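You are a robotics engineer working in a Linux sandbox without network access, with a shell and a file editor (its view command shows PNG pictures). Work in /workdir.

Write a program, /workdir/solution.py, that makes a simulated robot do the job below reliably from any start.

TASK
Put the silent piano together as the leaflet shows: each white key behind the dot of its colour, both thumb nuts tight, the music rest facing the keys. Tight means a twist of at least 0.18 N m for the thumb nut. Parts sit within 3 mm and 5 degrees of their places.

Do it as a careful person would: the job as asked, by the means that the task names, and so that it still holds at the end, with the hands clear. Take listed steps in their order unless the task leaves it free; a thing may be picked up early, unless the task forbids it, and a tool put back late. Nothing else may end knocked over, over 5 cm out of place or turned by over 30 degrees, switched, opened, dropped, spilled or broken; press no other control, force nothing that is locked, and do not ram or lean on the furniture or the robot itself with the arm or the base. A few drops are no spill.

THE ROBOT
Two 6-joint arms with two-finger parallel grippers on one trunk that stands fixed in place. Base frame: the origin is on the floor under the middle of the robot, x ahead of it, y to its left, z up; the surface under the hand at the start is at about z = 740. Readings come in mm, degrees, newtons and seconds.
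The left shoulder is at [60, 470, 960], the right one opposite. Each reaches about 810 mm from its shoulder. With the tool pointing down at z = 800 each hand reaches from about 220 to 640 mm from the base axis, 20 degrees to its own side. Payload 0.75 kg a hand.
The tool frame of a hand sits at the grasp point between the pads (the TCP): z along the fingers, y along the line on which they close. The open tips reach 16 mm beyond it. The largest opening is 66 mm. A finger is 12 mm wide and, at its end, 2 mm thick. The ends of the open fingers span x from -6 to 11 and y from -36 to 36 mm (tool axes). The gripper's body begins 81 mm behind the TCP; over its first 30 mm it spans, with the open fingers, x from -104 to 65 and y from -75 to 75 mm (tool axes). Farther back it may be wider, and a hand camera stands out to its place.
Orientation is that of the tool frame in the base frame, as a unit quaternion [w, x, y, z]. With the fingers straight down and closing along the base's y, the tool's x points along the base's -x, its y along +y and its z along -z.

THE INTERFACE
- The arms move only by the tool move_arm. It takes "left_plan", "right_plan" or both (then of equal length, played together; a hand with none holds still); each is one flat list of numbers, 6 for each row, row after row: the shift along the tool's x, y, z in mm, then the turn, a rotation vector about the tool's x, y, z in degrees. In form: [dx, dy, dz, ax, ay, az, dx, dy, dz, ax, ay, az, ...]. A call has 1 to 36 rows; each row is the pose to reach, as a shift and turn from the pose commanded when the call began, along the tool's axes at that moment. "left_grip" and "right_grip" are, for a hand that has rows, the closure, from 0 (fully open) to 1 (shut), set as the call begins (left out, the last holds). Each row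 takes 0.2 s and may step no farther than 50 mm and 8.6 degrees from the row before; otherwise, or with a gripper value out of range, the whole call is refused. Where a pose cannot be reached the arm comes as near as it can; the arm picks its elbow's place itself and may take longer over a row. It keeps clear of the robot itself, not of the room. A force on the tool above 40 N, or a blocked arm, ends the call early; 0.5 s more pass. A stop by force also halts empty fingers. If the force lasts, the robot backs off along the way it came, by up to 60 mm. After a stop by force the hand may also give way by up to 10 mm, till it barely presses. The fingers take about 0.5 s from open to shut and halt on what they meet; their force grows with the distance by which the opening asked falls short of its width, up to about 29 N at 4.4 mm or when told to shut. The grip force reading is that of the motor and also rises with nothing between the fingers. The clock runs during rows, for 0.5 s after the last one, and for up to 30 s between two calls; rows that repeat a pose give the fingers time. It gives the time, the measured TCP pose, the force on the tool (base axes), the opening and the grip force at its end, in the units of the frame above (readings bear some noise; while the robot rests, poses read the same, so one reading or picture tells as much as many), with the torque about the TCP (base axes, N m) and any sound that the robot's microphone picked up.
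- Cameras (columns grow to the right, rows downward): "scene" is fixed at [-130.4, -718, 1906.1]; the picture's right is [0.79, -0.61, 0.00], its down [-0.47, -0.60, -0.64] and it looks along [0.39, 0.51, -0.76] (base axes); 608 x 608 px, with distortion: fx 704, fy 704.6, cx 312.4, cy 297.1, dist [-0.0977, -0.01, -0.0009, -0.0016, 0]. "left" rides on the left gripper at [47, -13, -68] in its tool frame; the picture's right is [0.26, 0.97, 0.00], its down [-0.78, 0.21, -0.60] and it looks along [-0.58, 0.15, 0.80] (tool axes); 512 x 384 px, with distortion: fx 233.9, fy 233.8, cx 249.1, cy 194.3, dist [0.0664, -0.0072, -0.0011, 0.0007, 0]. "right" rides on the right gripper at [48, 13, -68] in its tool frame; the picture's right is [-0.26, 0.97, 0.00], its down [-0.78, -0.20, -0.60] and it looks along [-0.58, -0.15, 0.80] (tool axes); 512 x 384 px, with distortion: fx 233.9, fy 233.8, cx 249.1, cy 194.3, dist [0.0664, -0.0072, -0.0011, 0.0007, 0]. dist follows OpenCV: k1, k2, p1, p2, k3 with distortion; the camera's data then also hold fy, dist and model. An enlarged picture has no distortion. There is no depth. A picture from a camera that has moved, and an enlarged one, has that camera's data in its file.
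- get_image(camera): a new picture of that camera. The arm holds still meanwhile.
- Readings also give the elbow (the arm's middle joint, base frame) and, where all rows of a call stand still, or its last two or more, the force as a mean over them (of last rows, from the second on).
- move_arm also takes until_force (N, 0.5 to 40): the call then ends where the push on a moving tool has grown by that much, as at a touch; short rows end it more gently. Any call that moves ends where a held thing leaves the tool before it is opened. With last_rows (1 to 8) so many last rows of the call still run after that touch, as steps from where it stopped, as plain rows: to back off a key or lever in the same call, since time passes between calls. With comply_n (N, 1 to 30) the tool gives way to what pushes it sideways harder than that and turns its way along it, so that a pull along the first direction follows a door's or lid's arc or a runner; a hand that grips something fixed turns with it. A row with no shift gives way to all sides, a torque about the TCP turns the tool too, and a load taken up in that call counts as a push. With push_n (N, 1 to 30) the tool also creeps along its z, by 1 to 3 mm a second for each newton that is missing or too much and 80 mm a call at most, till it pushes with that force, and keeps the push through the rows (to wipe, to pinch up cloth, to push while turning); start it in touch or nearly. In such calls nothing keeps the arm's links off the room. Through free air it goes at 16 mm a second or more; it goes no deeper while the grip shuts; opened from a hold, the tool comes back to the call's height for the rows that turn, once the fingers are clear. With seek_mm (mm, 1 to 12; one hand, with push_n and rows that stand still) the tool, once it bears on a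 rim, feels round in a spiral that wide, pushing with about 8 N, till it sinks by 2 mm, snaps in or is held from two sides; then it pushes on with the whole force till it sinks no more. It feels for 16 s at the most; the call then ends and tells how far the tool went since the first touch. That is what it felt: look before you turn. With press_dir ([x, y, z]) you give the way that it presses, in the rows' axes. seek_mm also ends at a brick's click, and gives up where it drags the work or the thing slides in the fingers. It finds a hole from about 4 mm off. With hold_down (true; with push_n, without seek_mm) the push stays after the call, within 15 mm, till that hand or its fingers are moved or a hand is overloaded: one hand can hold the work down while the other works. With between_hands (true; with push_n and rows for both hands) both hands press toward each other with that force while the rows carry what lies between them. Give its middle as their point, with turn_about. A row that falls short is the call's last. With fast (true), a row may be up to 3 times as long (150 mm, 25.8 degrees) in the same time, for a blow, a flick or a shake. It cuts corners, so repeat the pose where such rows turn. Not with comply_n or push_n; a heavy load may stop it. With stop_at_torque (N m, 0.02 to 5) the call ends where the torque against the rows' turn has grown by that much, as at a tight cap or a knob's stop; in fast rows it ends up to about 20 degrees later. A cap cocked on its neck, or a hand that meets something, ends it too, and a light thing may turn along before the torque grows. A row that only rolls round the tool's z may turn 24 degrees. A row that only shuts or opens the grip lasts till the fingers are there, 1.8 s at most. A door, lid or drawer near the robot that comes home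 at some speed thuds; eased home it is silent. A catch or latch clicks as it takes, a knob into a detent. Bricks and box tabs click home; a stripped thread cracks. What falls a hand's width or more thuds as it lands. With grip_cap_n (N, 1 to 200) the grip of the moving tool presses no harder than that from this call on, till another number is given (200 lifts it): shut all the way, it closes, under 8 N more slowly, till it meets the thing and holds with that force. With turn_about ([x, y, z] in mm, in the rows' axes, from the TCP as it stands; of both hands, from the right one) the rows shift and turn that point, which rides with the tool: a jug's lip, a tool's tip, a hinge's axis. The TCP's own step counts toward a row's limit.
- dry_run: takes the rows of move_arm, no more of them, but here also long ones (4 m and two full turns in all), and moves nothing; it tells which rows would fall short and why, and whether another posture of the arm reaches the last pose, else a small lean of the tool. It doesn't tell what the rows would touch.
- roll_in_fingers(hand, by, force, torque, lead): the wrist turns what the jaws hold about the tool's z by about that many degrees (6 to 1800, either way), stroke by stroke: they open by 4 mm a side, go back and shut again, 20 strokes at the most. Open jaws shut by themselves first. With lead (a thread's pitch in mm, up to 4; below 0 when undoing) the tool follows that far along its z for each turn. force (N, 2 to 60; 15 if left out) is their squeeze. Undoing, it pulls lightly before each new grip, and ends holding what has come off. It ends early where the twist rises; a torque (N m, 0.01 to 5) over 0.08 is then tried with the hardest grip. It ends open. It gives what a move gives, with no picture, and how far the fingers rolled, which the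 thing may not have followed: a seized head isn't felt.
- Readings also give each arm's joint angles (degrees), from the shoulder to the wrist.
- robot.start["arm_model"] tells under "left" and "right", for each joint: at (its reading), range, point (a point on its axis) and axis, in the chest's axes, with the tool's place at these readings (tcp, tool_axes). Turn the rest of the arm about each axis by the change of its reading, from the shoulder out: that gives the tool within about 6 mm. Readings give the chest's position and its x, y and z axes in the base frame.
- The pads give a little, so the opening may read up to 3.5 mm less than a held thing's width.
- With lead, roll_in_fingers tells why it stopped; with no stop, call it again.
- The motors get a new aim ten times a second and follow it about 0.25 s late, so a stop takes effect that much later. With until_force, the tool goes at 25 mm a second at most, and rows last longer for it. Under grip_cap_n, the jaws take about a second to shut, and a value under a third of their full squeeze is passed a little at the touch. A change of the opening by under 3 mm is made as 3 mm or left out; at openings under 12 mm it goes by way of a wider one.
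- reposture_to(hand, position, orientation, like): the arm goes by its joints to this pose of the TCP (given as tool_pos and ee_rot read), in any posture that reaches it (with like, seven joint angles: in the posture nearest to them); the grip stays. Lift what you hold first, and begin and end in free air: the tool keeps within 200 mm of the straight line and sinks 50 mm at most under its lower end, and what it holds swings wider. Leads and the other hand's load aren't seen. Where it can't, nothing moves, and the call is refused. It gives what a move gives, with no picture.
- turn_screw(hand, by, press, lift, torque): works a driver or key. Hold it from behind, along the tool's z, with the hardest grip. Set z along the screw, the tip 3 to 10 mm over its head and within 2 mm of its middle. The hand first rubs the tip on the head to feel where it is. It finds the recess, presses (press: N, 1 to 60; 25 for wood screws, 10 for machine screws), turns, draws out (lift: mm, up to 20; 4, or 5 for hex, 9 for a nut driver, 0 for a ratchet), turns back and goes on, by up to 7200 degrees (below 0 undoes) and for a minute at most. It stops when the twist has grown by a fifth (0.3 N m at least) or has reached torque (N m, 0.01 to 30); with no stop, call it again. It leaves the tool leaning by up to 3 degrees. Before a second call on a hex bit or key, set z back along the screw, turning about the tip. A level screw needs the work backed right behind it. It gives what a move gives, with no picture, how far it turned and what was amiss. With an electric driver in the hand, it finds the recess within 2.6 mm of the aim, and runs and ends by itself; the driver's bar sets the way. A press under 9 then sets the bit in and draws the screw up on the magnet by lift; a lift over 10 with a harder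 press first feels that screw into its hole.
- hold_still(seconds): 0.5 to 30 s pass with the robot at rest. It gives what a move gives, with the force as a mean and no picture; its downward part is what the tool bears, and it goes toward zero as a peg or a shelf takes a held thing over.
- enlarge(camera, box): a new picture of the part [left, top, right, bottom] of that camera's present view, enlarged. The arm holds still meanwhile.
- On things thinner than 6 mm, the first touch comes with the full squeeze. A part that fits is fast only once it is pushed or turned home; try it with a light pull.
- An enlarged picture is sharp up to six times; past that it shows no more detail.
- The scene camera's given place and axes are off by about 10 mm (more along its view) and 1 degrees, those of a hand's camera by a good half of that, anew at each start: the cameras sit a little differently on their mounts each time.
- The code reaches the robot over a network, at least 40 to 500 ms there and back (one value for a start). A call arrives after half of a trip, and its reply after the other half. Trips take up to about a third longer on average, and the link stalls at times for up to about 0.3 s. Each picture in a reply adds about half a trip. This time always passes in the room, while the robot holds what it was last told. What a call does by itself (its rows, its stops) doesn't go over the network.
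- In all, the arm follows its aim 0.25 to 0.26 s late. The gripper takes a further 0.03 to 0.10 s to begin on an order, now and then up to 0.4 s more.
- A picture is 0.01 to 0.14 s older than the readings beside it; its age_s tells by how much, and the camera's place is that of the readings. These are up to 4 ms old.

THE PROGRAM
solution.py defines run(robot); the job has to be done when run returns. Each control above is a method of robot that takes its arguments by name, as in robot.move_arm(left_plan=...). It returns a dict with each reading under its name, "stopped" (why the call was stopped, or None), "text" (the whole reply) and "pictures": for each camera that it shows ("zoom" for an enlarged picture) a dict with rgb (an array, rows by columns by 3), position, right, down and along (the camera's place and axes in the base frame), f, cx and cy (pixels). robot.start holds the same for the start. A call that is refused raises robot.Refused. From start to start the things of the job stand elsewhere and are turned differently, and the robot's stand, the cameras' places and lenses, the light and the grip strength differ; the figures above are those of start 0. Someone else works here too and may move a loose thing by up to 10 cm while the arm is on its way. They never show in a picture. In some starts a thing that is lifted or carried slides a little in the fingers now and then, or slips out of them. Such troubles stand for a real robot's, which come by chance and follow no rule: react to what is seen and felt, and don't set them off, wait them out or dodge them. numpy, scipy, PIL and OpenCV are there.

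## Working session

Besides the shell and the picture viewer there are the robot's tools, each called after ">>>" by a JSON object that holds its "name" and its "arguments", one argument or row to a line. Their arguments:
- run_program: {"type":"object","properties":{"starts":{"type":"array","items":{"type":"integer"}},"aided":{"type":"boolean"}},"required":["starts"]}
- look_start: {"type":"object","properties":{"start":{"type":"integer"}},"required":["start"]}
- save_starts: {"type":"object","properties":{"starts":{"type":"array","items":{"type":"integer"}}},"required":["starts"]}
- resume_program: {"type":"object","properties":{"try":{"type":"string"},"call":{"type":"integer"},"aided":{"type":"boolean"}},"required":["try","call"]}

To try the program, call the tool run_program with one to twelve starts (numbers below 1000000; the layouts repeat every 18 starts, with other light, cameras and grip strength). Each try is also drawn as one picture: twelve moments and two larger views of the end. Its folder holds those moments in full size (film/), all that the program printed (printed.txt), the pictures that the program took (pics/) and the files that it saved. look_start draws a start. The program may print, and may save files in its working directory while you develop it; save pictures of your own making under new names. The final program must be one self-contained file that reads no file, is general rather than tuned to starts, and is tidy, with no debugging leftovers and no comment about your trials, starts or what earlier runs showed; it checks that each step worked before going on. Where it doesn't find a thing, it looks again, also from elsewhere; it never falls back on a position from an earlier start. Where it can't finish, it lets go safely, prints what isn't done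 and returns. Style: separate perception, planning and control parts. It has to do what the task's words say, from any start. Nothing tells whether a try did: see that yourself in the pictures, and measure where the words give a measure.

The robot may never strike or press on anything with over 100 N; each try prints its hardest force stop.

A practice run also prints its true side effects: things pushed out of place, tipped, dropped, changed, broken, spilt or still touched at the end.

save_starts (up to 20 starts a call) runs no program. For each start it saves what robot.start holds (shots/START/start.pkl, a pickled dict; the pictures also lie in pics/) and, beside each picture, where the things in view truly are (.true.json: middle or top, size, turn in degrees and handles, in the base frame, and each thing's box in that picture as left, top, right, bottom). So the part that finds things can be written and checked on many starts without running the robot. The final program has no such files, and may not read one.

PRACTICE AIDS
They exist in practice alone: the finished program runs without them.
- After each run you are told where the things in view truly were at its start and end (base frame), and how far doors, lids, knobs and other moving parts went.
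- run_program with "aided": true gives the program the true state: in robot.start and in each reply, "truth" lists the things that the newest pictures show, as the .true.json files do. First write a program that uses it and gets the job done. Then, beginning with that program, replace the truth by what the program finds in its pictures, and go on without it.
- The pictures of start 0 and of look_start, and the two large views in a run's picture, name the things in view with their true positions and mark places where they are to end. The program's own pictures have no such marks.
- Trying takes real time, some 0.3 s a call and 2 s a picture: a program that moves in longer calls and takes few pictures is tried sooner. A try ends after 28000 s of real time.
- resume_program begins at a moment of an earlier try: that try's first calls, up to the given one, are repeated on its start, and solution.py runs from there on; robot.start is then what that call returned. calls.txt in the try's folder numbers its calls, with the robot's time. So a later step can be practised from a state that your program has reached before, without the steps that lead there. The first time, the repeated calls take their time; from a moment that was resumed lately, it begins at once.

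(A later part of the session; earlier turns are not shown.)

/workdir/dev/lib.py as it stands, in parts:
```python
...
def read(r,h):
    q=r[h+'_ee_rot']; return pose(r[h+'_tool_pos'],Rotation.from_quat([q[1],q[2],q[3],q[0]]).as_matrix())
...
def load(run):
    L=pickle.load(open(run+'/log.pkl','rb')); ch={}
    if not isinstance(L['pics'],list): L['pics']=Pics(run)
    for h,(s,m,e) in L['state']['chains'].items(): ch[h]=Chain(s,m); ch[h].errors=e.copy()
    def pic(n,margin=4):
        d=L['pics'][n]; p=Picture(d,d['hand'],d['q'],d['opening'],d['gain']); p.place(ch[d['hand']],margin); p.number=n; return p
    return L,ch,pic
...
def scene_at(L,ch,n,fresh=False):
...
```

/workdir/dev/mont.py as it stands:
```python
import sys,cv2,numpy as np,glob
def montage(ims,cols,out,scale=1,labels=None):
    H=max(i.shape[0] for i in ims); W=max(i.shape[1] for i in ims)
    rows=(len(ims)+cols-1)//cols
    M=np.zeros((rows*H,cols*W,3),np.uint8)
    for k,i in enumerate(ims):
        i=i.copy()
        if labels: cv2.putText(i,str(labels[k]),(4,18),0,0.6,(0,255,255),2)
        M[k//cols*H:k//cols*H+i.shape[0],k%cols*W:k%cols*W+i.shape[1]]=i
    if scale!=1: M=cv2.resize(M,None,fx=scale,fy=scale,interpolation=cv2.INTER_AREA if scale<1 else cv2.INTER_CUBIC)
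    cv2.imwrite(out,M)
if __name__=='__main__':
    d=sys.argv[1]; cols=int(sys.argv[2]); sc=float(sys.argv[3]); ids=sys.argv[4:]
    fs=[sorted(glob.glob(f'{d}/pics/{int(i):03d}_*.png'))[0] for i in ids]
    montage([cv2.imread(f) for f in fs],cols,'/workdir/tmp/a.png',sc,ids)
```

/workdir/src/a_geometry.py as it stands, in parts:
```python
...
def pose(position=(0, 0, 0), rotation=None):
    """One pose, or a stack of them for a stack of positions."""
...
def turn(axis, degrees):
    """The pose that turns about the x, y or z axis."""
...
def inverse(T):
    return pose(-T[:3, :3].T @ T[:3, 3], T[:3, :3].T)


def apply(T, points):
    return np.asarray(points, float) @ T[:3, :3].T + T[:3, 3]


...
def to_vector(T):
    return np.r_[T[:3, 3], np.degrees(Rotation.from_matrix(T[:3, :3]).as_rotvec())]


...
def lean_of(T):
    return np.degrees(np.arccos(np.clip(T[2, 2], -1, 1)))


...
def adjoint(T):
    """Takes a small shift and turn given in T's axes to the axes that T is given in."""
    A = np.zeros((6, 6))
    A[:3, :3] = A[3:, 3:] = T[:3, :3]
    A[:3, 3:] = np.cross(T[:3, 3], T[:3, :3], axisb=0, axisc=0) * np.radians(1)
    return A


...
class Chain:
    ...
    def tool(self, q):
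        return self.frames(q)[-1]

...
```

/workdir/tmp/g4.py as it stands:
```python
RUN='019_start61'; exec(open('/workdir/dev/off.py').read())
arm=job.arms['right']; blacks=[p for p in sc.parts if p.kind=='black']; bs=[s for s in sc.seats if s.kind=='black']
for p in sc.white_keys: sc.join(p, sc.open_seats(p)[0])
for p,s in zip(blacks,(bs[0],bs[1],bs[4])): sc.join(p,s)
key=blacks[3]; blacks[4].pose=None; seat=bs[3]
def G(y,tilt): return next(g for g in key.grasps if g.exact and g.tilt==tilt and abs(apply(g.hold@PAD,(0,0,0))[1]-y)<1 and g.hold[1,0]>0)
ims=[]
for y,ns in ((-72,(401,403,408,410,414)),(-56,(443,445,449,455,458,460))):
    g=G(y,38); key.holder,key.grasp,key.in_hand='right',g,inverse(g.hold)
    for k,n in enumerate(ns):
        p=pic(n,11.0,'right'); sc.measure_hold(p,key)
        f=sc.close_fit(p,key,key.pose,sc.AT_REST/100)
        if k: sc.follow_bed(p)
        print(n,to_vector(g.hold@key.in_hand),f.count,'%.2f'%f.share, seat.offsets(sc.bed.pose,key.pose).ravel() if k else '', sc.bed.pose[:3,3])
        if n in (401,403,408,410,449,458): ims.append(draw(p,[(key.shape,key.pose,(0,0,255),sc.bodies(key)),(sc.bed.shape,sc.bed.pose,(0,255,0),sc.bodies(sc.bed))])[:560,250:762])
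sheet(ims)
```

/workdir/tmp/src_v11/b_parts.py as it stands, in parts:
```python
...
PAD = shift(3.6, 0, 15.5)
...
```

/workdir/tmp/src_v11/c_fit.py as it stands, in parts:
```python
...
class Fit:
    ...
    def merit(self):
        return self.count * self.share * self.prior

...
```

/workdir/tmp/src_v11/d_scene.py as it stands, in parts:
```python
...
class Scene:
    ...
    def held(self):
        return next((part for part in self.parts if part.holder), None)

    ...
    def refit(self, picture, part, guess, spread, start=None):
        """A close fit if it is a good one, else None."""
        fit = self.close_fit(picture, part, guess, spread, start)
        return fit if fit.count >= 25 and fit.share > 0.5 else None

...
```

```bash
cd /workdir; sed -n '/^class Chain/,$p' src/a_geometry.py; cat tmp/g2.py; cat tmp/g5.py; cat dev/trace.py; cat dev/e9.py
```

```text
class Chain:
    """Kinematics of one arm with its elbow up.

    `errors` holds what the readings don't tell: six joint offsets, the camera's
    misplacement on its mount and the shoulder's misplacement on the trunk.
    """

    LOW = np.array([-120.0, -100.0, 14.0, -150.0, 14.0, -172.0])
    HIGH = np.array([120.0, 68.0, 160.0, 150.0, 122.0, 172.0])
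    AXES = (2, 1, 1, 2, 1, 2)
    CRANK, UPPER, FORE, HAND, FULL_SPAN = 59.55, 300.0, 300.0, 199.7, 594.0

    def __init__(self, shoulder, mount=None):
        self.shoulder = np.asarray(shoulder, float)
        self.mount = mount
        self.errors = np.zeros(18)

    def base(self):
        return pose(self.shoulder) @ from_vector(self.errors[12:])

    def frames(self, q):
        """The frames of the six joints and of the tool."""
        links = (shift(), shift(), shift(self.CRANK, 0, self.UPPER), shift(0, 0, self.FORE), shift(), shift())
        frames, T = [], self.base()
        for link, axis, angle in zip(links, self.AXES, q + self.errors[:6]):
            T = T @ link @ turn("xyz"[axis], angle)
            frames.append(T)
        return frames + [T @ shift(0, 0, self.HAND)]

    def tool(self, q):
        return self.frames(q)[-1]

    def camera_in_tool(self):
        return self.mount @ from_vector(self.errors[6:12])

    def camera(self, q):
        return self.tool(q) @ self.camera_in_tool()

    def jacobian(self, q, at):
        """How a frame `at` that rides on the hand moves, in its own axes, with each joint."""
        return np.stack([adjoint(inverse(at) @ frame)[:, 3 + axis]
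                         for frame, axis in zip(self.frames(q), self.AXES)], axis=1)

    def sensitivity(self, q):
        """How the camera moves, in its own axes, with each of the errors."""
        camera = self.camera(q)
        return np.hstack([self.jacobian(q, camera), np.eye(6), adjoint(inverse(camera) @ self.base())])

    def joints(self, T):
        """Joint angles for one tool pose or a stack of them; NaN where the arm is too short."""
        T = inverse(self.base()) @ T
        x, y, z = np.moveaxis(T[..., :3, 3] - self.HAND * T[..., :3, 2], -1, 0)
        upper, crank = np.hypot(self.CRANK, self.UPPER), np.arctan2(self.CRANK, self.UPPER)
        span = np.sqrt(x * x + y * y + z * z)
        with np.errstate(invalid="ignore"):
            bend = np.arccos((span ** 2 - upper ** 2 - self.FORE ** 2) / (2 * upper * self.FORE))
            lift = np.arctan2(np.hypot(x, y), z) \
                - np.arccos((span ** 2 + upper ** 2 - self.FORE ** 2) / (2 * upper * span))
        waist, pitch = np.arctan2(y, x), lift + bend
        c, s, cp, sp = np.cos(waist), np.sin(waist), np.cos(pitch), np.sin(pitch)
        forearm = np.stack([np.stack([c * cp, s * cp, -sp], -1), np.stack([-s, c, 0 * c], -1),
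                            np.stack([c * sp, s * sp, cp], -1)], -2)
        R = forearm @ T[..., :3, :3]
        angles = [waist, lift - crank, bend + crank, np.arctan2(R[..., 1, 2], R[..., 0, 2]),
                  np.arccos(np.clip(R[..., 2, 2], -1, 1)), np.arctan2(R[..., 2, 1], -R[..., 2, 0])]
        return np.degrees(np.stack(angles, -1)) - self.errors[:6]

    def hoisted(self, T, height):
        """The tool pose that much higher, drawn in toward the shoulder where the arm would be too short."""
        wrist = apply(T, (0, 0, -self.HAND)) - self.shoulder
        widest = np.sqrt(max(max(wrist @ wrist, self.FULL_SPAN ** 2) - (wrist[2] + height) ** 2, 0))
        return pose(height * UP - max(np.hypot(*wrist[:2]) - widest, 0) * unit(wrist * (1, 1, 0))) @ T

    def slack(self, q):
        """Degrees to the nearest joint limit; negative beyond it."""
        return np.nan_to_num(np.minimum(q - self.LOW, self.HIGH - q).min(-1), nan=-99.0)

    def gravity(self, q):
        """The torque (N m) that the arm's weight puts on each joint."""
        frames = self.frames(q)
        masses = ((1, (30, 0, 200), 0.8), (2, (0, 0, 130), 0.55), (4, (0, 0, 30), 0.3), (5, (-10, 0, 100), 0.6))
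        return np.array([sum(np.cross(apply(frames[link], middle) - frame[:3, 3], -9.8e-3 * mass * UP) @ frame[:3, axis]
                             for link, middle, mass in masses if link >= joint)
                         for joint, (frame, axis) in enumerate(zip(frames, self.AXES))])
RUN='019_start62'; exec(open('/workdir/dev/off.py').read())
arm=job.arms['right']
for n in (457,460,463,467,473,476,480,485):
    p=pic(n,24.0,'right'); T=arm.tool(); print(n, arm.q.round(1), apply(T@PAD,(0,0,0)).round(), 'z axis',T[:3,2], 'slack', arm.chain.slack(arm.q))
T=arm.tool()
for h in (0,20,40,60,90,130): print(h, arm.chain.joints(arm.chain.hoisted(T,h)).round(1))
import sys; RUN='019_start'+sys.argv[1]; exec(open('/workdir/dev/off.py').read())
last=None; line=''
for n in FILES:
    if n<max(S['first'],int(sys.argv[2])) or n>int(sys.argv[3]): continue
    h,o=guess_state(n); p=pic(n,o,h); T=job.arms[h].tool(); P=apply(inverse(sc.bed.pose)@T@PAD,(0,0,0))
    on=abs(P[0])<125 and abs(P[1])<140 and P[2]<90 and o<18
    if on: line+=' %d(%.0f,%.0f,%.0f/%.0f)'%(n,*P,lean_of(T@turn('x',180)))
    elif line: print(last,line); line=''
    if not on: last=(n,h,o)
print(last,line)


# ---------------------------------------------------------------- development only
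import pickle, time, traceback, os
np.set_printoptions(precision=2, suppress=True, linewidth=200)
LOG = {'calls': [], 'pics': 0}; LAST = {}
NOTES = open('notes.txt', 'w')
def note(*a): print('[%d %.0f]' % (len(LOG['calls']), LOG.get('clock', 0)), *a, file=NOTES, flush=True)
CAP = [2000]
class Spy:
    def __init__(s, r): s.r = r; s.start = r.start; s.Refused = r.Refused
    def __getattr__(s, n):
        def f(**kw):
            if LOG.get('clock', 0) > CAP[0]: raise TimeoutError('cap')
            rep = getattr(s.r, n)(**kw)
            LOG['calls'].append((n, kw, {k: v for k, v in rep.items() if k != 'pictures'})); LOG['clock'] = rep.get('clock', LOG.get('clock', 0))
            if n == 'enlarge': LAST.update(rep['pictures']['zoom'], hand=kw['camera'], call=len(LOG['calls']), truth=rep.get('truth')); LOG['pics'] += 1
            elif n != 'get_image':
                lines = [t for t in rep['text'].split('\n') if not t.startswith(('left_', 'right_', 'chest', 'clock')) and 'joints allow' not in t and t.strip()]
                if rep.get('stopped') or 'reach' in rep['text'] or n not in ('move_arm', 'reposture_to') or 'sound' in rep['text'] or 'heard' in rep['text']: note(n, rep.get('stopped'), lines)
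            return rep
        return f
_picture = Arm.picture
def picture(self, *a, **k):
    p = _picture(self, *a, **k); p.number = LOG['pics'] - 1
    LAST.update(q=p.q, opening=p.opening, gain=COLOURS[TABLE] / np.median(self.table_colours or [COLOURS[TABLE]], axis=0), parts=snapshot(JOB[0]))
    pickle.dump(LAST, open('p_%d.pkl' % p.number, 'wb')); return p
Arm.picture = picture
JOB = []
def snapshot(job):
    sc = job.scene
    return [(p.name, p.pose, p.holder, p.in_hand, None if p.seat is None else sc.seats.index(p.seat), None if p.grasp is None else p.grasps.index(p.grasp), p.last_pose) for p in sc.parts]
def state(job):
    return dict(chains={h: (a.chain.shoulder, a.chain.mount, a.chain.errors.copy()) for h, a in job.arms.items()},
                parts=snapshot(job), learned={h: a.learned.copy() for h, a in job.arms.items()},
                colours={h: list(a.table_colours) for h, a in job.arms.items()}, table=None if job.scene.table is None else (job.scene.table.inland, job.scene.table.heights))
def traced(cls, name, before=None, after=None):
    f = getattr(cls, name)
    def g(self, *a, **k):
        b = before(self, *a, **k) if before else None
        try: r = f(self, *a, **k)
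        except Trouble as e:
            if not getattr(e, 'noted', 0): e.noted = 1; note('TROUBLE in', name, e)
            raise
        if after: after(self, b, r, *a, **k)
        return r
    setattr(cls, name, g)
def gdesc(part, g):
    tip = (g.hold @ PAD)[:3, 3]; return '%.0f,%.0f,%.0f/%d yaw%.0f' % (*tip, g.tilt, yaw_of(g.hold)) + (' rescue%s' % g.outward.round() if g.rescue else '')
traced(Job, 'fetch', lambda s, pk: note('FETCH', pk.part.name, pk.hand, gdesc(pk.part, pk.grasp), 'cost %.1f' % pk.cost, 'at', pk.part.pose[:2, 3], '' if pk.spot is None else 'relay to %s' % pk.spot[:2, 3]))
traced(Job, 'insert', lambda s, p, d: note('INSERT', p.name, d.seat.pose[:3, 3], 'lift %.1f' % d.lift, 'q', s.arms[p.holder].chain.joints(d.pose @ inverse(p.in_hand)).round()))
traced(Job, 'set_down', lambda s, p, T: note('SET DOWN', p.name, T[:2, 3]))
traced(Job, 'step')
traced(Job, 'drag', lambda s, p: note('DRAG', p.name, p.pose[:3, 3], p.pose[2, :3]))
traced(Rig, 'look_from', None, lambda s, b, r, arm, q: note('look', arm.hand, 'pic', r.number, 'doubt %.2f' % s.scene.calibration.doubt(arm.hand), 'missing', [p.name[:5] for p in s.scene.missing()] if len(s.scene.missing()) < 6 else len(s.scene.missing())))
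traced(Arm, 'ease', None, lambda s, b, r, T, *a: note('  ease', to_vector(pose(-T[:3, 3]) @ s.tool() @ pose(rotation=T[:3, :3].T)), 'dq', s.q - s.chain.joints(T), s.direction.astype(int)))
traced(Arm, 'grip', None, lambda s, b, r, o, **k: note('  grip', o, '->', s.opening))
FITS = []
traced(Scene, 'close_fit', None, lambda s, b, r, *a: FITS.append('%d/%.2f' % (r.count, r.share)))
def fits(): t = ' '.join(FITS); FITS.clear(); return t
traced(Scene, 'confirm', lambda s, pic, p: p.pose, lambda s, b, r, pic, p: note('  confirm', p.name, 'pic', pic.number, to_vector(inverse(b) @ p.pose), fits()))
traced(Scene, 'measure_hold', lambda s, pic, p: p.in_hand, lambda s, b, r, pic, p: note('  hold pic', pic.number, to_vector(inverse(b) @ p.in_hand), fits()))
traced(Scene, 'above_seat', None, lambda s, b, r, pic, p, seat: note('  above_seat pic', pic.number, r, seat.offsets(s.bed.pose, p.pose).ravel(), fits()))
def _off(s, b, r, arm, p):
    seat = min(s.scene.open_seats(p), key=lambda seat: np.abs(seat.offsets(s.scene.bed.pose, p.pose)[:, :2]).max()); note('  offsets', seat.offsets(s.scene.bed.pose, p.pose).ravel())
traced(Job, 'sight_on_bed', None, _off)
def run(robot):
    t0, c0 = time.time(), time.process_time(); spy = Spy(robot); job = Job(spy); job.robot = spy; JOB.append(job)
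    try: main(job)
    except Exception: print(traceback.format_exc()[-700:]); note(traceback.format_exc())
    finally:
        LOG['state'] = state(job); LOG['start'] = dict(robot.start); pickle.dump(LOG, open('log.pkl', 'wb'))
        print('real %.0f cpu %.0f pics %d' % (time.time() - t0, time.process_time() - c0, LOG['pics']), 'mem', __import__('resource').getrusage(0).ru_maxrss // 1024)
def restore(job, S):
    sc = job.scene
    for h, a in job.arms.items():
        a.chain.shoulder, a.chain.mount, a.chain.errors = S['chains'][h][0], S['chains'][h][1], S['chains'][h][2].copy(); a.table_colours = list(S['colours'][h]); a.learned = S['learned'][h].copy()
    for p, (n, T, holder, in_hand, seat, grasp, *_) in zip(sc.parts, S['parts']):
        p.pose, p.last_pose, p.holder, p.in_hand, p.grasp = T, T, holder, in_hand, None if grasp is None else p.grasps[grasp]
        if seat is not None: sc.join(p, sc.seats[seat])
    t = sc.table = TableMap.__new__(TableMap); t.inland, t.heights = S['table']
def surveyed(job):
    key = '/workdir/cache/%s.pkl' % '_'.join('%.1f' % v for v in job.robot.start['pictures']['scene']['position'])
    if os.path.exists(key):
        restore(job, pickle.load(open(key, 'rb'))); job.home = level(job.scene.bed.pose)
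        for a in job.arms.values(): a.grip(66.0); job.lenses[a.hand] = a.picture()
    else:
        job.survey(); LOG['surveyed'] = (key, state(job))
def zoom(arm,P,size):
    C=arm.chain.camera(arm.q); X=apply(inverse(C),P); u=X[:2]/X[2]*234+[249,194]; w=np.clip(size/X[2]*234/2,45,250)
    u=np.clip(u,[w,w*.75],[512-w,384-w*.75]); return arm.picture([u[0]-w,u[1]-w*.75,u[0]+w,u[1]+w*.75])
traced(Scene, 'find_again', None, lambda s, b, r, pic, p: note('  find_again', p.name, 'pic', pic.number, None if p.pose is None else (p.pose[:3, 3].round(), p.pose[2, :3]), fits()))
traced(Scene, 'sight_offered', lambda s, pic, p: p.pose, lambda s, b, r, pic, p: note('  offered pic', pic.number, to_vector(inverse(b) @ p.pose), fits()))
traced(Job, 'hand_over', lambda s, p: note('HAND OVER', p.name), lambda s, b, r, p: note('  handed', p.holder, gdesc(p, p.grasp), p.pose[:3, 3], [a.q.round() for a in s.arms.values()]))
_feel = Screwing.feel
def feel(self):
    for k, t in enumerate(_feel(self)):
        note('  feel', t, '' if self.idle_torques is None else round(t - self.idle_torques[k], 2)); yield t
Screwing.feel = feel
traced(Screwing, 'twist_taken', None, lambda s, b, r: note('  twist taken', r))
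traced(Screwing, 'comes_off', None, lambda s, b, r: note('  comes_off', r))
traced(Job, 'slide_bed', lambda s, sl: note('SLIDE', sl.hand, gdesc(s.scene.rail, sl.grasp), s.scene.bed.pose[:2, 3], round(yaw_of(s.scene.bed.pose), 1), '->', sl.goal[:2, 3], round(yaw_of(sl.goal), 1)), lambda s, b, r, sl: note('  slid', s.scene.bed.pose[:2, 3], round(yaw_of(s.scene.bed.pose), 1)))
traced(Job, 'check_on_pins', lambda s, p, seat, way: note('CHECK ON PINS', p.name, way.hand))
traced(Job, 'lower', None, lambda s, b, r, arm, p, d: note('  lowered', d.seat.offsets(s.scene.bed.pose, p.pose).ravel()))
traced(Arm, 'rub', lambda s, c: note('  RUB'))
traced(Arm, 'haul', lambda s, T: s.tool(), lambda s, b, r, T: note('  haul', (T - b)[:3, 3], 'went', (s.tool() - b)[:3, 3], 'give', s.give, 'open', s.opening, 'force', np.round(LOG['calls'][-1][2].get(s.hand + '_contact_force', 0))))
traced(Job, 'tow', None, lambda s, b, r, *a: note('  tow', r))
traced(Scene, 'follow_bed', lambda s, pic: s.bed.pose, lambda s, b, r, pic: note('  bed pic', pic.number, to_vector(inverse(b) @ s.bed.pose), fits()))
traced(Scene, 'height_on_stud', None, lambda s, b, r, pic, nut, h: note('  on_stud pic', pic.number, r, 'thought %.1f' % h, nut.stud.offsets(s.bed.pose, nut.pose).ravel(), fits()))
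traced(Screwing, 'start', lambda s: note('SCREW start stroke', s.stroke, 'end', s.end, 'tilt', s.nut.grasp.tilt))
traced(Screwing, 'held_at', None, lambda s, b, r: note('  on stud', r))
traced(Screwing, 'twist', lambda s, *a, **k: (s.grip_point(), s.angle()), lambda s, b, r, c, by, move=0, *a, **k: note('  twist', by, 'stop', r, 'turned %.0f' % (s.angle() - b[1]), 'from', b[0] - s.nut_point(), 'dragged', s.grip_point() - b[0], 'pull', move, 'h %.1f' % s.height))
traced(Screwing, 'regrip'); traced(Screwing, 'tighten')
traced(Job, 'recover', lambda s: note('RECOVER'))
traced(Scene, 'join', lambda s, p, seat: note('SEATED', p.name))
def main(job):
    job.survey(); LOG['surveyed'] = state(job); note('SURVEYED', [(p.name[:3], None if p.pose is None else p.pose[:2, 3].round().tolist()) for p in job.scene.parts]); print('survey %.0f' % LOG['clock'], end='; ')
    for kind in STEPS:
        try: job.fit_all(kind); print('%s %.0f' % (kind, LOG['clock']), end='; ')
        except (Trouble, job.robot.Refused) as e:
            out = '%s FAILED (%d left) %s %.0f' % (kind, len(job.unseated(kind)), e, LOG['clock']); note(out); print(out, end='; ')
            if kind in ('rail',) or job.scene.held(): break
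    job.withdraw()
```

```bash
cd /workdir; ls runs; for d in runs/019*; do echo $d $(wc -l < $d/calls.txt) $(tail -1 $d/calls.txt | cut -c1-60); grep -c Setback $d/printed.txt; done; cat runs/019*/printed.txt | grep Setback | sort | uniq -c | sort -rn
```

```text
002_start1
003_start0
004_start3
005_start3
006_start3
007_start0
007_start7
008_start0
008_start3
008_start6
008_start7
009_start0
009_start3
010_start0
010_start3
010_start7
010_start9
011_start0
011_start3
011_start9
012_start0
012_start3
012_start7
012_start9
013_start0
013_start3
013_start7
013_start9
014_start0
014_start1
014_start10
014_start11
014_start2
014_start3
014_start4
014_start5
014_start6
014_start7
014_start8
014_start9
015_start0
015_start1
015_start11
015_start2
015_start3
015_start4
015_start5
015_start7
015_start9
016_start0
016_start10
016_start12
016_start13
016_start14
016_start15
016_start16
016_start17
016_start3
016_start6
016_start8
016_start9
017_start18
017_start19
017_start20
017_start21
017_start22
017_start23
017_start25
017_start27
017_start28
017_start29
017_start34
017_start35
018_start1
018_start12
018_start36
018_start39
018_start4
018_start42
018_start44
018_start48
018_start49
018_start50
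018_start51
018_start53
019_start54
019_start55
019_start56
019_start57
019_start58
019_start59
019_start60
019_start61
019_start62
019_start63
019_start64
019_start65
runs/019_start54 694 694 1261.2 s move_arm
4
runs/019_start55 708 708 1556.8 s move_arm
2
runs/019_start56 703 703 1298.4 s move_arm
1
runs/019_start57 700 700 1287.5 s move_arm
4
runs/019_start58 690 690 1413.0 s move_arm
5
runs/019_start59 832 832 1780.9 s move_arm
9
runs/019_start60 637 637 1260.7 s move_arm
2
runs/019_start61 650 650 1590.8 s move_arm
24
runs/019_start62 444 444 1022.1 s move_arm
18
runs/019_start63 694 694 1384.0 s move_arm
2
runs/019_start64 672 672 1157.5 s move_arm
3
runs/019_start65 671 671 1255.1 s move_arm
2
     17 Setback: the black key didn't go over its pins.
      7 Setback: no free way for the right arm.
      5 Setback: the black key or its neighbour has moved.
      5 Setback: the black key doesn't lie as it was put down.
      4 Setback: the teal key didn't go over its pins.
      4 Setback: the right arm was stopped in row 3 (right hand): the held thing left the tool; the commanded pose is now the measured one.
      4 Setback: the key rail or its neighbour has moved.
      3 Setback: the left arm was stopped in row 3 (left hand): the held thing left the tool; the commanded pose is now the measured one.
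      2 Setback: the right arm was stopped in row 5 (right hand): the held thing left the tool; the commanded pose is now the measured one.
      2 Setback: the red key or its neighbour has moved.
      2 Setback: the red key isn't where it was.
      2 Setback: the red key isn't on its pins.
      2 Setback: the orange key didn't go over its pins.
      2 Setback: the left arm was stopped in row 5 (left hand): the held thing left the tool; the commanded pose is now the measured one.
      2 Setback: the black key isn't where it was.
      1 Setback: the yellow key isn't where it was.
      1 Setback: the thumb nut or its neighbour has moved.
      1 Setback: the thumb nut didn't go on its stud.
      1 Setback: the teal key or its neighbour has moved.
      1 Setback: the teal key isn't where it was.
      1 Setback: the teal key doesn't lie as it was put down.
      1 Setback: the right arm was stopped in row 8 (right hand): the held thing left the tool; the commanded pose is now the measured one.
      1 Setback: the right arm was stopped in row 7 (right hand): the held thing left the tool; the commanded pose is now the measured one.
      1 Setback: the left arm was stopped in row 12 (left hand): the held thing left the tool; the commanded pose is now the measured one.
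      1 Setback: the left arm was stopped in row 10 (left hand): the held thing left the tool; the commanded pose is now the measured one.
      1 Setback: the left arm can't reach that far.
      1 Setback: the key bed isn't where it was.
      1 Setback: the black key doesn't come over its pins.
```

```bash
cd /workdir; python3 tmp/g2.py; for n in 59 61 62 63 58; do echo == $n; cat runs/019_start$n/printed.txt | cut -c1-90; done
```

```text
457 [  44.3   54.4   54.   -12.9   63.  -132.9] [519. -88. 783.] z axis [ 0.21 -0.   -0.98] slack 13.552262986254348
460 [  44.1   52.2   52.8  -12.5   67.2 -134.2] [518. -91. 811.] z axis [ 0.2  -0.01 -0.98] slack 15.84513375910921
463 [ 3.4 36.5 87.3 -3.9 55.8  4. ] [ 532. -453.  782.] z axis [-0. -0. -1.] slack 31.45811419550919
467 [ 3.3 38.9 87.8 -4.  53.1  4.4] [ 531. -455.  761.] z axis [-0. -0. -1.] slack 29.075465785958798
473 [ 22.8  12.6 107.8 -32.1  80.  -29.8] [ 393. -452.  910.] z axis [-0.1  -0.54 -0.83] slack 41.96861831661181
476 [ 5.3 34.4 92.  -6.9 70.1  8.2] [ 455. -454.  791.] z axis [-0.28 -0.07 -0.96] slack 33.626429084664636
480 [   5.4   28.4  103.   -11.7   36.5 -168. ] [ 528. -456.  787.] z axis [ 0.21 -0.07 -0.98] slack 3.9582562277181808
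485 [   3.4   30.9  104.2   -5.9   32.6 -173.5] [ 525. -458.  763.] z axis [ 0.21 -0.01 -0.98] slack -1.532515440661797
0 [   3.4   30.9  104.2   -5.9   32.6 -173.5]
20 [   3.4   28.3  103.9   -5.7   35.5 -173.7]
40 [   3.4   25.9  103.4   -5.6   38.5 -173.9]
60 [   3.4   23.6  102.6   -5.5   41.6 -174.1]
90 [   3.4   20.4  100.9   -5.3   46.4 -174.3]
130 [   3.5   16.9   97.8   -5.1   53.  -174.5]
== 59
Setback: the right arm was stopped in row 3 (right hand): the held thing left the tool; th
Setback: the right arm was stopped in row 3 (right hand): the held thing left the tool; th
Setback: the black key didn't go over its pins.
Setback: the black key didn't go over its pins.
Setback: the black key didn't go over its pins.
Setback: the black key didn't go over its pins.
Setback: the black key didn't go over its pins.
A thumb nut takes 0.40 N m.
Setback: the right arm was stopped in row 8 (right hand): the held thing left the tool; th
Setback: the thumb nut or its neighbour has moved.
A thumb nut takes 0.43 N m.
The piano is put together.
== 61
Setback: the red key isn't where it was.
Setback: the right arm was stopped in row 3 (right hand): the held thing left the tool; th
Setback: the black key didn't go over its pins.
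Setback: the black key doesn't lie as it was put down.
Setback: the black key or its neighbour has moved.
Setback: the right arm was stopped in row 5 (right hand): the held thing left the tool; th
Setback: the black key didn't go over its pins.
Setback: the black key didn't go over its pins.
Setback: the black key didn't go over its pins.
Setback: the black key doesn't lie as it was put down.
Setback: the black key or its neighbour has moved.
Setback: the black key didn't go over its pins.
Setback: the black key didn't go over its pins.
Setback: the black key doesn't lie as it was put down.
Setback: the black key isn't where it was.
Setback: the black key didn't go over its pins.
Setback: the black key doesn't lie as it was put down.
Setback: the black key or its neighbour has moved.
Setback: the black key or its neighbour has moved.
Setback: the black key doesn't come over its pins.
Setback: the black key didn't go over its pins.
Setback: the black key doesn't lie as it was put down.
Setback: the black key didn't go over its pins.
Setback: the black key didn't go over its pins.
Stopped: the black key didn't go over its pins. Not fitted: 2 x black key, 1 x key rail, 2
== 62
Setback: the left arm was stopped in row 5 (left hand): the held thing left the tool; the 
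Setback: the yellow key isn't where it was.
Setback: the left arm was stopped in row 10 (left hand): the held thing left the tool; the
Setback: the teal key didn't go over its pins.
Setback: the teal key didn't go over its pins.
Setback: the teal key didn't go over its pins.
Setback: the teal key doesn't lie as it was put down.
Setback: the teal key or its neighbour has moved.
Setback: the teal key didn't go over its pins.
Setback: the right arm was stopped in row 5 (right hand): the held thing left the tool; th
Setback: the black key or its neighbour has moved.
Setback: no free way for the right arm.
Setback: no free way for the right arm.
Setback: no free way for the right arm.
Setback: no free way for the right arm.
Setback: no free way for the right arm.
Setback: no free way for the right arm.
Setback: no free way for the right arm.
Stopped: no free way for the right arm. Not fitted: 3 x black key, 1 x key rail, 2 x thumb
== 63
Setback: the orange key didn't go over its pins.
Setback: the orange key didn't go over its pins.
A thumb nut takes 0.38 N m.
A thumb nut takes 0.34 N m.
The piano is put together.
== 58
Setback: the red key isn't on its pins.
Setback: the red key isn't on its pins.
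Setback: the red key or its neighbour has moved.
Setback: the red key isn't where it was.
Setback: the red key or its neighbour has moved.
A thumb nut takes 0.37 N m.
A thumb nut takes 0.48 N m.
The piano is put together.
```

```bash
cd /workdir; python3 tmp/g4.py; for d in runs/016_start0 runs/017_start25 runs/018_start1 runs/014_start7 runs/015_start7; do echo $d $(ls $d | head -5 | tr '\n' ' ') $(ls $d/pics | wc -l); done
```

```text
401 [0. 0. 0. 0. 0. 0.] 32 0.42  [537.3   51.83 740.  ]
403 [0. 0. 0. 0. 0. 0.] 0 0.00 [-0.36 -2.09 29.69 -0.33 -2.09 29.84] [537.33  51.98 740.45]
408 [ 4.97  3.03 17.02  7.12 -3.07 -1.59] 67 0.97 [ 2.63  2.93 28.5   3.62  2.66 34.78] [537.28  51.71 740.47]
410 [ 6.49  2.46 28.39 13.57 -3.85 -2.34] 60 1.00 [ 2.63  2.8  31.36  4.37  1.24 46.35] [537.17  51.66 740.32]
414 [ 6.49  2.46 28.39 13.57 -3.85 -2.34] 0 0.00 [-3.07  5.45 26.9  -2.19  4.63 37.84] [537.55  51.82 740.61]
443 [ 0. -0.  0.  0. -0.  0.] 6 0.06  [537.55  51.82 740.61]
445 [ 0. -0.  0.  0. -0.  0.] 0 0.00 [-4.87 -3.39 27.17 -5.38 -3.4  26.14] [537.2   52.08 740.77]
449 [ 2.07  0.78  8.11  3.55 -1.71 -0.65] 51 0.75 [ 1.94  0.41 25.63  2.73  0.29 29.64] [537.    51.6  740.46]
455 [ 2.07  0.78  8.11  3.55 -1.71 -0.65] 32 0.41 [ 0.09  1.68 23.84  0.44  1.68 24.8 ] [537.17  51.79 740.46]
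458 [ 2.07  0.78  8.11  3.55 -1.71 -0.65] 11 0.16 [-3.09 -0.37 16.82 -4.21 -0.44 13.83] [537.23  51.69 740.52]
460 [ 2.07  0.78  8.11  3.55 -1.71 -0.65] 0 0.00 [-5.31 -0.41  8.56 -6.55 -0.48  5.73] [537.44  51.59 740.47]
runs/016_start0 p 0
runs/017_start25 p 0
runs/018_start1 0
runs/014_start7 calls.txt film.png log.pkl notes.txt p 0
runs/015_start7 calls.txt film.png log.pkl notes.txt p 0ls: cannot access 'runs/016_start0/pics': No such file or directory
ls: cannot access 'runs/017_start25/pics': No such file or directory
ls: cannot access 'runs/018_start1/pics': No such file or directory
ls: cannot access 'runs/014_start7/pics': No such file or directory
ls: cannot access 'runs/015_start7/pics': No such file or directory
```

View /workdir/tmp/v.png

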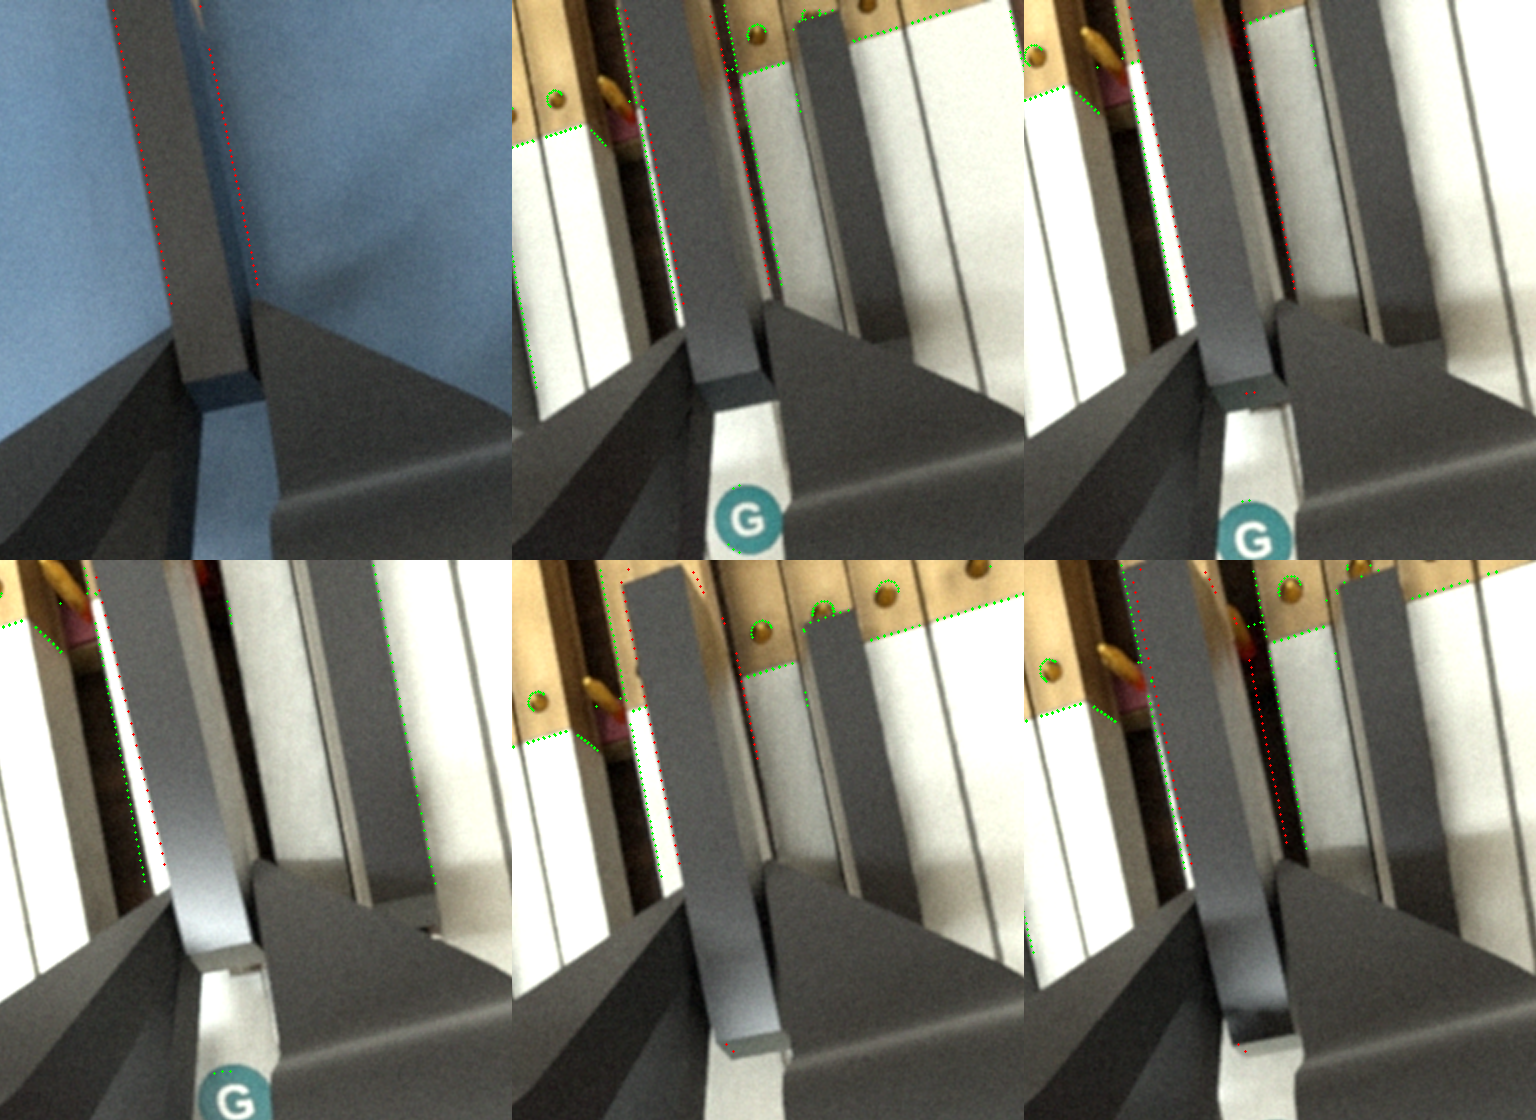

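```bash
cd /workdir; for d in runs/014* runs/015* runs/016* runs/017* runs/018*; do echo -n "$(basename $d):$(ls $d/p 2>/dev/null | wc -l) "; done; echo; ls runs/015_start7/p | head -3; cat dev/lib.py; df -h /workdir | tail -1; ls cache | wc -l
```

```text
014_start0:0 014_start1:533 014_start10:0 014_start11:207 014_start2:586 014_start3:0 014_start4:230 014_start5:487 014_start6:0 014_start7:248 014_start8:0 014_start9:245 015_start0:0 015_start1:0 015_start11:0 015_start2:0 015_start3:0 015_start4:0 015_start5:0 015_start7:0 015_start9:0 016_start0:0 016_start10:0 016_start12:0 016_start13:0 016_start14:0 016_start15:0 016_start16:0 016_start17:0 016_start3:0 016_start6:0 016_start8:0 016_start9:0 017_start18:0 017_start19:0 017_start20:0 017_start21:0 017_start22:0 017_start23:0 017_start25:0 017_start27:0 017_start28:0 017_start29:0 017_start34:0 017_start35:0 018_start1:0 018_start12:0 018_start36:0 018_start39:0 018_start4:0 018_start42:0 018_start44:0 018_start48:0 018_start49:0 018_start50:0 018_start51:0 018_start53:0 
import os; os.environ["OMP_NUM_THREADS"]=os.environ["OPENBLAS_NUM_THREADS"]="1"
import sys,json,glob,pickle,time; sys.path.insert(0,'/workdir/dev')
for f in sorted(glob.glob('/workdir/src/*.py')): exec(compile(open(f).read(),f,'exec'))
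from mont import montage
np.set_printoptions(precision=2,suppress=True,linewidth=200)
def camT(p): return pose(p['position'],orthonormal(np.array([p['right'],p['down'],p['along']]).T))
def read(r,h):
    q=r[h+'_ee_rot']; return pose(r[h+'_tool_pos'],Rotation.from_quat([q[1],q[2],q[3],q[0]]).as_matrix())
def overlay(pic,bodies,sc=1,reach=1.5):
    im=cv2.resize(np.clip(pic.rgb,0,255).astype(np.uint8)[...,::-1],None,fx=sc,fy=sc,interpolation=cv2.INTER_CUBIC)
    for k,(shape,T) in enumerate(bodies):
        e=Edges(pic,shape,T,bodies[:k]+bodies[k+1:])
        if not len(e.ids): continue
        e.search(T,reach*max(1,pic.f/400)); uv=pic.pixels_of(apply(T,e.points)); m=np.full(len(uv),9.); m[e.found]=np.abs(e.misses(T)[0])/e.slack[e.found]
        for q,mm,f in zip(uv,m,e.found): cv2.circle(im,tuple(np.round((q+.5)*sc-.5).astype(int).tolist()),1,(0,255,0) if mm<.7 else (0,255,255) if f else (0,0,255),-1)
    return im
class Pics:
    def __init__(s,run):
        os.makedirs(run+'/p',exist_ok=True)
        for f in glob.glob(run+'/p_*.pkl'): os.rename(f,f.replace('/p_','/p/'))
        s.run=run; s.ids=sorted(int(os.path.basename(f)[:-4]) for f in glob.glob(run+'/p/*.pkl')); s.n=len(s.ids)
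    def __len__(s): return s.n
    def __getitem__(s,n): return pickle.load(open('%s/p/%d.pkl'%(s.run,n),'rb'))
def load(run):
    L=pickle.load(open(run+'/log.pkl','rb')); ch={}
    if not isinstance(L['pics'],list): L['pics']=Pics(run)
    for h,(s,m,e) in L['state']['chains'].items(): ch[h]=Chain(s,m); ch[h].errors=e.copy()
    def pic(n,margin=4):
        d=L['pics'][n]; p=Picture(d,d['hand'],d['q'],d['opening'],d['gain']); p.place(ch[d['hand']],margin); p.number=n; return p
    return L,ch,pic
def tri(obs):
    A=np.zeros((3,3)); b=np.zeros(3); R=[]
    for p,uv in obs:
        d=unit(p.rays(np.array(uv,float))); M=np.eye(3)-np.outer(d,d); A+=M; b+=M@p.pose[:3,3]; R.append((M,p.pose[:3,3]))
    X=np.linalg.solve(A,b); return X,max(np.linalg.norm(M@(X-o)) for M,o in R)
def ortho(p,T,z,xr,yr,res=0.2):
    xs,ys=np.arange(*xr,res),np.arange(*yr,res)[::-1]; P=np.stack([*np.meshgrid(xs,ys),np.full((len(ys),len(xs)),z)],-1)
    uv=p.pixels_of(apply(T,P)).astype(np.float32); return cv2.remap(np.clip(p.rgb,0,255).astype(np.uint8)[...,::-1],uv[...,0],uv[...,1],cv2.INTER_CUBIC)
def wire(p,bodies,sc=1,im=None):
    im=cv2.resize(np.clip(p.rgb,0,255).astype(np.uint8)[...,::-1],None,fx=sc,fy=sc,interpolation=cv2.INTER_CUBIC) if im is None else im
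    for shape,T in bodies:
        for q in p.pixels_of(apply(T,shape.points)):
            if np.abs(q).max()<3000: cv2.circle(im,tuple(np.round((q+.5)*sc-.5).astype(int).tolist()),0,(0,255,0),-1)
    return im
_SC=[]; _BED={}
def scene_at(L,ch,n,fresh=False):
    if not _SC or fresh: _SC[:]=[Scene(ch)]
    sc=_SC[0]; sc.chains=ch; rows=L['pics'][n]['parts'] if n is not None else L['state']['parts']
    for p,(nm,T,holder,in_hand,seat,grasp,*last) in zip(sc.parts,rows):
        p.pose,p.last_pose,p.holder,p.in_hand,p.grasp=T,last[0] if last else T,holder,in_hand,None if grasp is None or grasp>=len(p.grasps) else p.grasps[grasp]
        p.seat=None if seat is None else sc.seats[seat]
    key=tuple(r[4] for r in rows)
    if key not in _BED: sc.join(sc.bed,None); _BED[key]=(sc.bed.shape,sc.bed.template)
    sc.bed.shape,sc.bed.template=_BED[key]
    if L['state']['table'] is not None: t=sc.table=TableMap.__new__(TableMap); t.inland,t.heights=L['state']['table']
    return sc
/dev/vda        252G  4.4G   77G   6% /
9
```

```bash
cd /workdir; cat > tmp/h1.py <<'E'
import sys; exec(open('/workdir/dev/lib.py').read())
import re
for run in sys.argv[1:]:
    L,ch,pic=load('/workdir/runs/'+run)
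    ns=[int(m) for m in re.findall(r'hold pic (\d+)',open('/workdir/runs/%s/notes.txt'%run).read())]
    for n in ns:
        if n not in L['pics'].ids: continue
        sc=scene_at(L,ch,n); d=L['pics'][n]
        part=sc.held()
        if part is None or part.kind=='nut': continue
        p=pic(n); tool=ch[p.hand].tool(p.q)
        guess,to_part=tool@part.in_hand,adjoint(inverse(part.in_hand)@PAD); spread=to_part@sc.IN_FINGERS@to_part.T
        fit=sc.refit(p,part,guess,spread/12); first=fit
        for slip in sc.SLIPS:
            if fit is None or fit.share<0.88:
                o=sc.refit(p,part,guess,spread,tool@PAD@slip@inverse(PAD)@part.in_hand)
                if o and o.merit()>(1.1*fit.merit()+4 if fit else 30): fit=o
        tip=apply(inverse(part.in_hand)@PAD,(0,0,0))
        s='' if fit is None else '%d/%.2f pinned %d fallback %d change %s'%(fit.count,fit.share,fit.pinned,fit is not first,to_vector(inverse(PAD)@inverse(tool)@fit.pose@inverse(part.in_hand)@PAD).round(1))
        print(run,n,part.kind,'at %.0f,%.0f'%tuple(tip[:2]),'tilt %.0f'%lean_of(inverse(part.in_hand)@turn('x',180)),s,flush=True)
E
(python3 tmp/h1.py 014_start1 014_start4 014_start7 > tmp/h1a.txt 2>&1 &) ; python3 tmp/h1.py 014_start2 014_start5 014_start9 014_start11 > tmp/h1b.txt 2>&1; sleep 20; cat tmp/h1a.txt tmp/h1b.txt > tmp/h1.txt; wc -l tmp/h1.txt; grep -c "pinned 0" tmp/h1.txt; grep -c "fallback 1" tmp/h1.txt; grep -vc pinned tmp/h1.txt; grep "pinned 0\|fallback 1" tmp/h1.txt | cut -c5- | head -70
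```

```text
506 tmp/h1.txt
19
16
13
start1 36 white at -0,-68 tilt 30 67/1.00 pinned 0 fallback 0 change [ 0.2  0.2 -0.2 -0.1  0.5  0. ]
start1 37 white at -0,-68 tilt 30 64/0.98 pinned 0 fallback 0 change [ 0.1  0.1 -0.2 -0.1  0.3  0. ]
start1 38 white at -0,-68 tilt 29 69/1.00 pinned 0 fallback 0 change [ 0.1 -0.  -0.1  0.   0.2 -0. ]
start1 50 white at -0,-68 tilt 12 63/0.68 pinned 0 fallback 0 change [-0.2 -0.5  0.8 -0.1  0.2  0. ]
start1 72 white at -0,-36 tilt 29 83/0.88 pinned 1 fallback 1 change [ 0.   0.1  1.1  0.2 -2.9 -0. ]
start1 81 white at 0,22 tilt 22 66/1.00 pinned 0 fallback 0 change [-0.   0.3  0.1 -0.1 -0.1  0.1]
start1 83 white at -0,22 tilt 22 41/1.00 pinned 0 fallback 0 change [ 0.1 -0.  -0.2 -0.   0.1  0. ]
start1 84 white at -0,22 tilt 22 40/0.93 pinned 0 fallback 0 change [ 0.   0.1 -0.1 -0.1 -0.6  0.2]
start1 86 white at -0,22 tilt 23 40/0.98 pinned 0 fallback 0 change [ 0.2 -0.1 -0.3 -0.1  0.   0. ]
start1 87 white at -0,22 tilt 23 39/1.00 pinned 0 fallback 0 change [ 0. -0. -0.  0.  0. -0.]
start1 105 black at -1,39 tilt 23 56/0.95 pinned 1 fallback 1 change [-0.   0.3 -1.7 -1.2  0.4 -0.2]
start1 117 black at -0,41 tilt 30 71/1.00 pinned 1 fallback 1 change [ 0.1  0.3 -1.7 -0.9  0.1 -0.5]
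start1 125 black at -0,22 tilt 22 64/1.00 pinned 0 fallback 0 change [-0.1  0.4  0.2 -0.2 -0.2  0.1]
start1 126 black at -0,22 tilt 22 38/1.00 pinned 0 fallback 1 change [ 1.8 -0.2 -3.1 -0.8  1.9  0.5]
start1 132 black at -0,39 tilt 12 77/0.93 pinned 1 fallback 1 change [0.1 0.6 1.4 0.5 0.3 0.4]
start4 86 white at -0,-68 tilt 38 52/0.96 pinned 1 fallback 1 change [-0.6 -0.2  0.4 -0.2  3.4  0.2]
start4 225 rest at -1,13 tilt 30 32/0.94 pinned 0 fallback 0 change [ 0.  -0.  -0.  -0.1  0.  -0.1]
start7 71 white at 0,-19 tilt 30 81/0.50 pinned 1 fallback 1 change [ 0.2  0.4 -0.6  0.1  0.8 -0.5]
start7 111 black at 0,-72 tilt 38 34/1.00 pinned 0 fallback 0 change [-0.3  0.2  0.3 -0.  -0.3  0.1]
start7 112 black at -0,-72 tilt 39 34/1.00 pinned 0 fallback 0 change [-0.1  0.1  0.1  0.   0.   0. ]
start7 113 black at -0,-72 tilt 39 34/1.00 pinned 0 fallback 0 change [-0.  0.  0.  0.  0. -0.]
start7 114 black at -0,-72 tilt 39 34/1.00 pinned 0 fallback 0 change [-0.  0.  0. -0. -0.  0.]
start7 120 black at 0,22 tilt 38 80/0.72 pinned 1 fallback 1 change [ 0.3  0.2  0.4 -0.2  0.1 -0.3]
start7 243 rest at -26,13 tilt 52 41/1.00 pinned 0 fallback 0 change [ 0.1  0.  -0.  -0.   0.3 -0.1]
start7 244 rest at -27,13 tilt 52 33/1.00 pinned 0 fallback 0 change [ 0.1 -0.   0.   0.   0.1 -0.1]
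start7 246 rest at -27,13 tilt 52 26/1.00 pinned 0 fallback 0 change [ 0.1 -0.   0.   0.   0.  -0. ]
start2 72 white at -0,-21 tilt 22 157/0.92 pinned 1 fallback 1 change [ 0.3  0.  -0.9 -0.2  4.3  0.2]
start2 85 black at -0,-41 tilt 12 58/0.97 pinned 1 fallback 1 change [-0.2  0.1  0.   0.2 -2.6 -0. ]
start2 122 black at -0,-57 tilt 38 38/0.97 pinned 1 fallback 1 change [ 3.4  0.4  2.8  0.  -0.4  0.1]
start2 123 black at -0,-61 tilt 38 36/0.92 pinned 1 fallback 1 change [-3.7  0.  -2.5  0.   0.1 -0. ]
start9 56 white at 0,-37 tilt 22 211/0.97 pinned 1 fallback 1 change [ 0.2  0.1 -0.9 -0.3 10.2  0.8]
start9 94 white at 0,-18 tilt 20 117/0.85 pinned 1 fallback 1 change [ 0.1  0.2 -2.3  0.5  6.4 -1.2]
start9 96 white at -0,-17 tilt 14 140/0.99 pinned 1 fallback 1 change [ 0.4 -0.1  0.7 -0.3  5.3  1.1]
start11 136 rail at 1,0 tilt 22 150/0.85 pinned 1 fallback 1 change [-0.7  0.   3.5  0.  -0.2  0.1]
```

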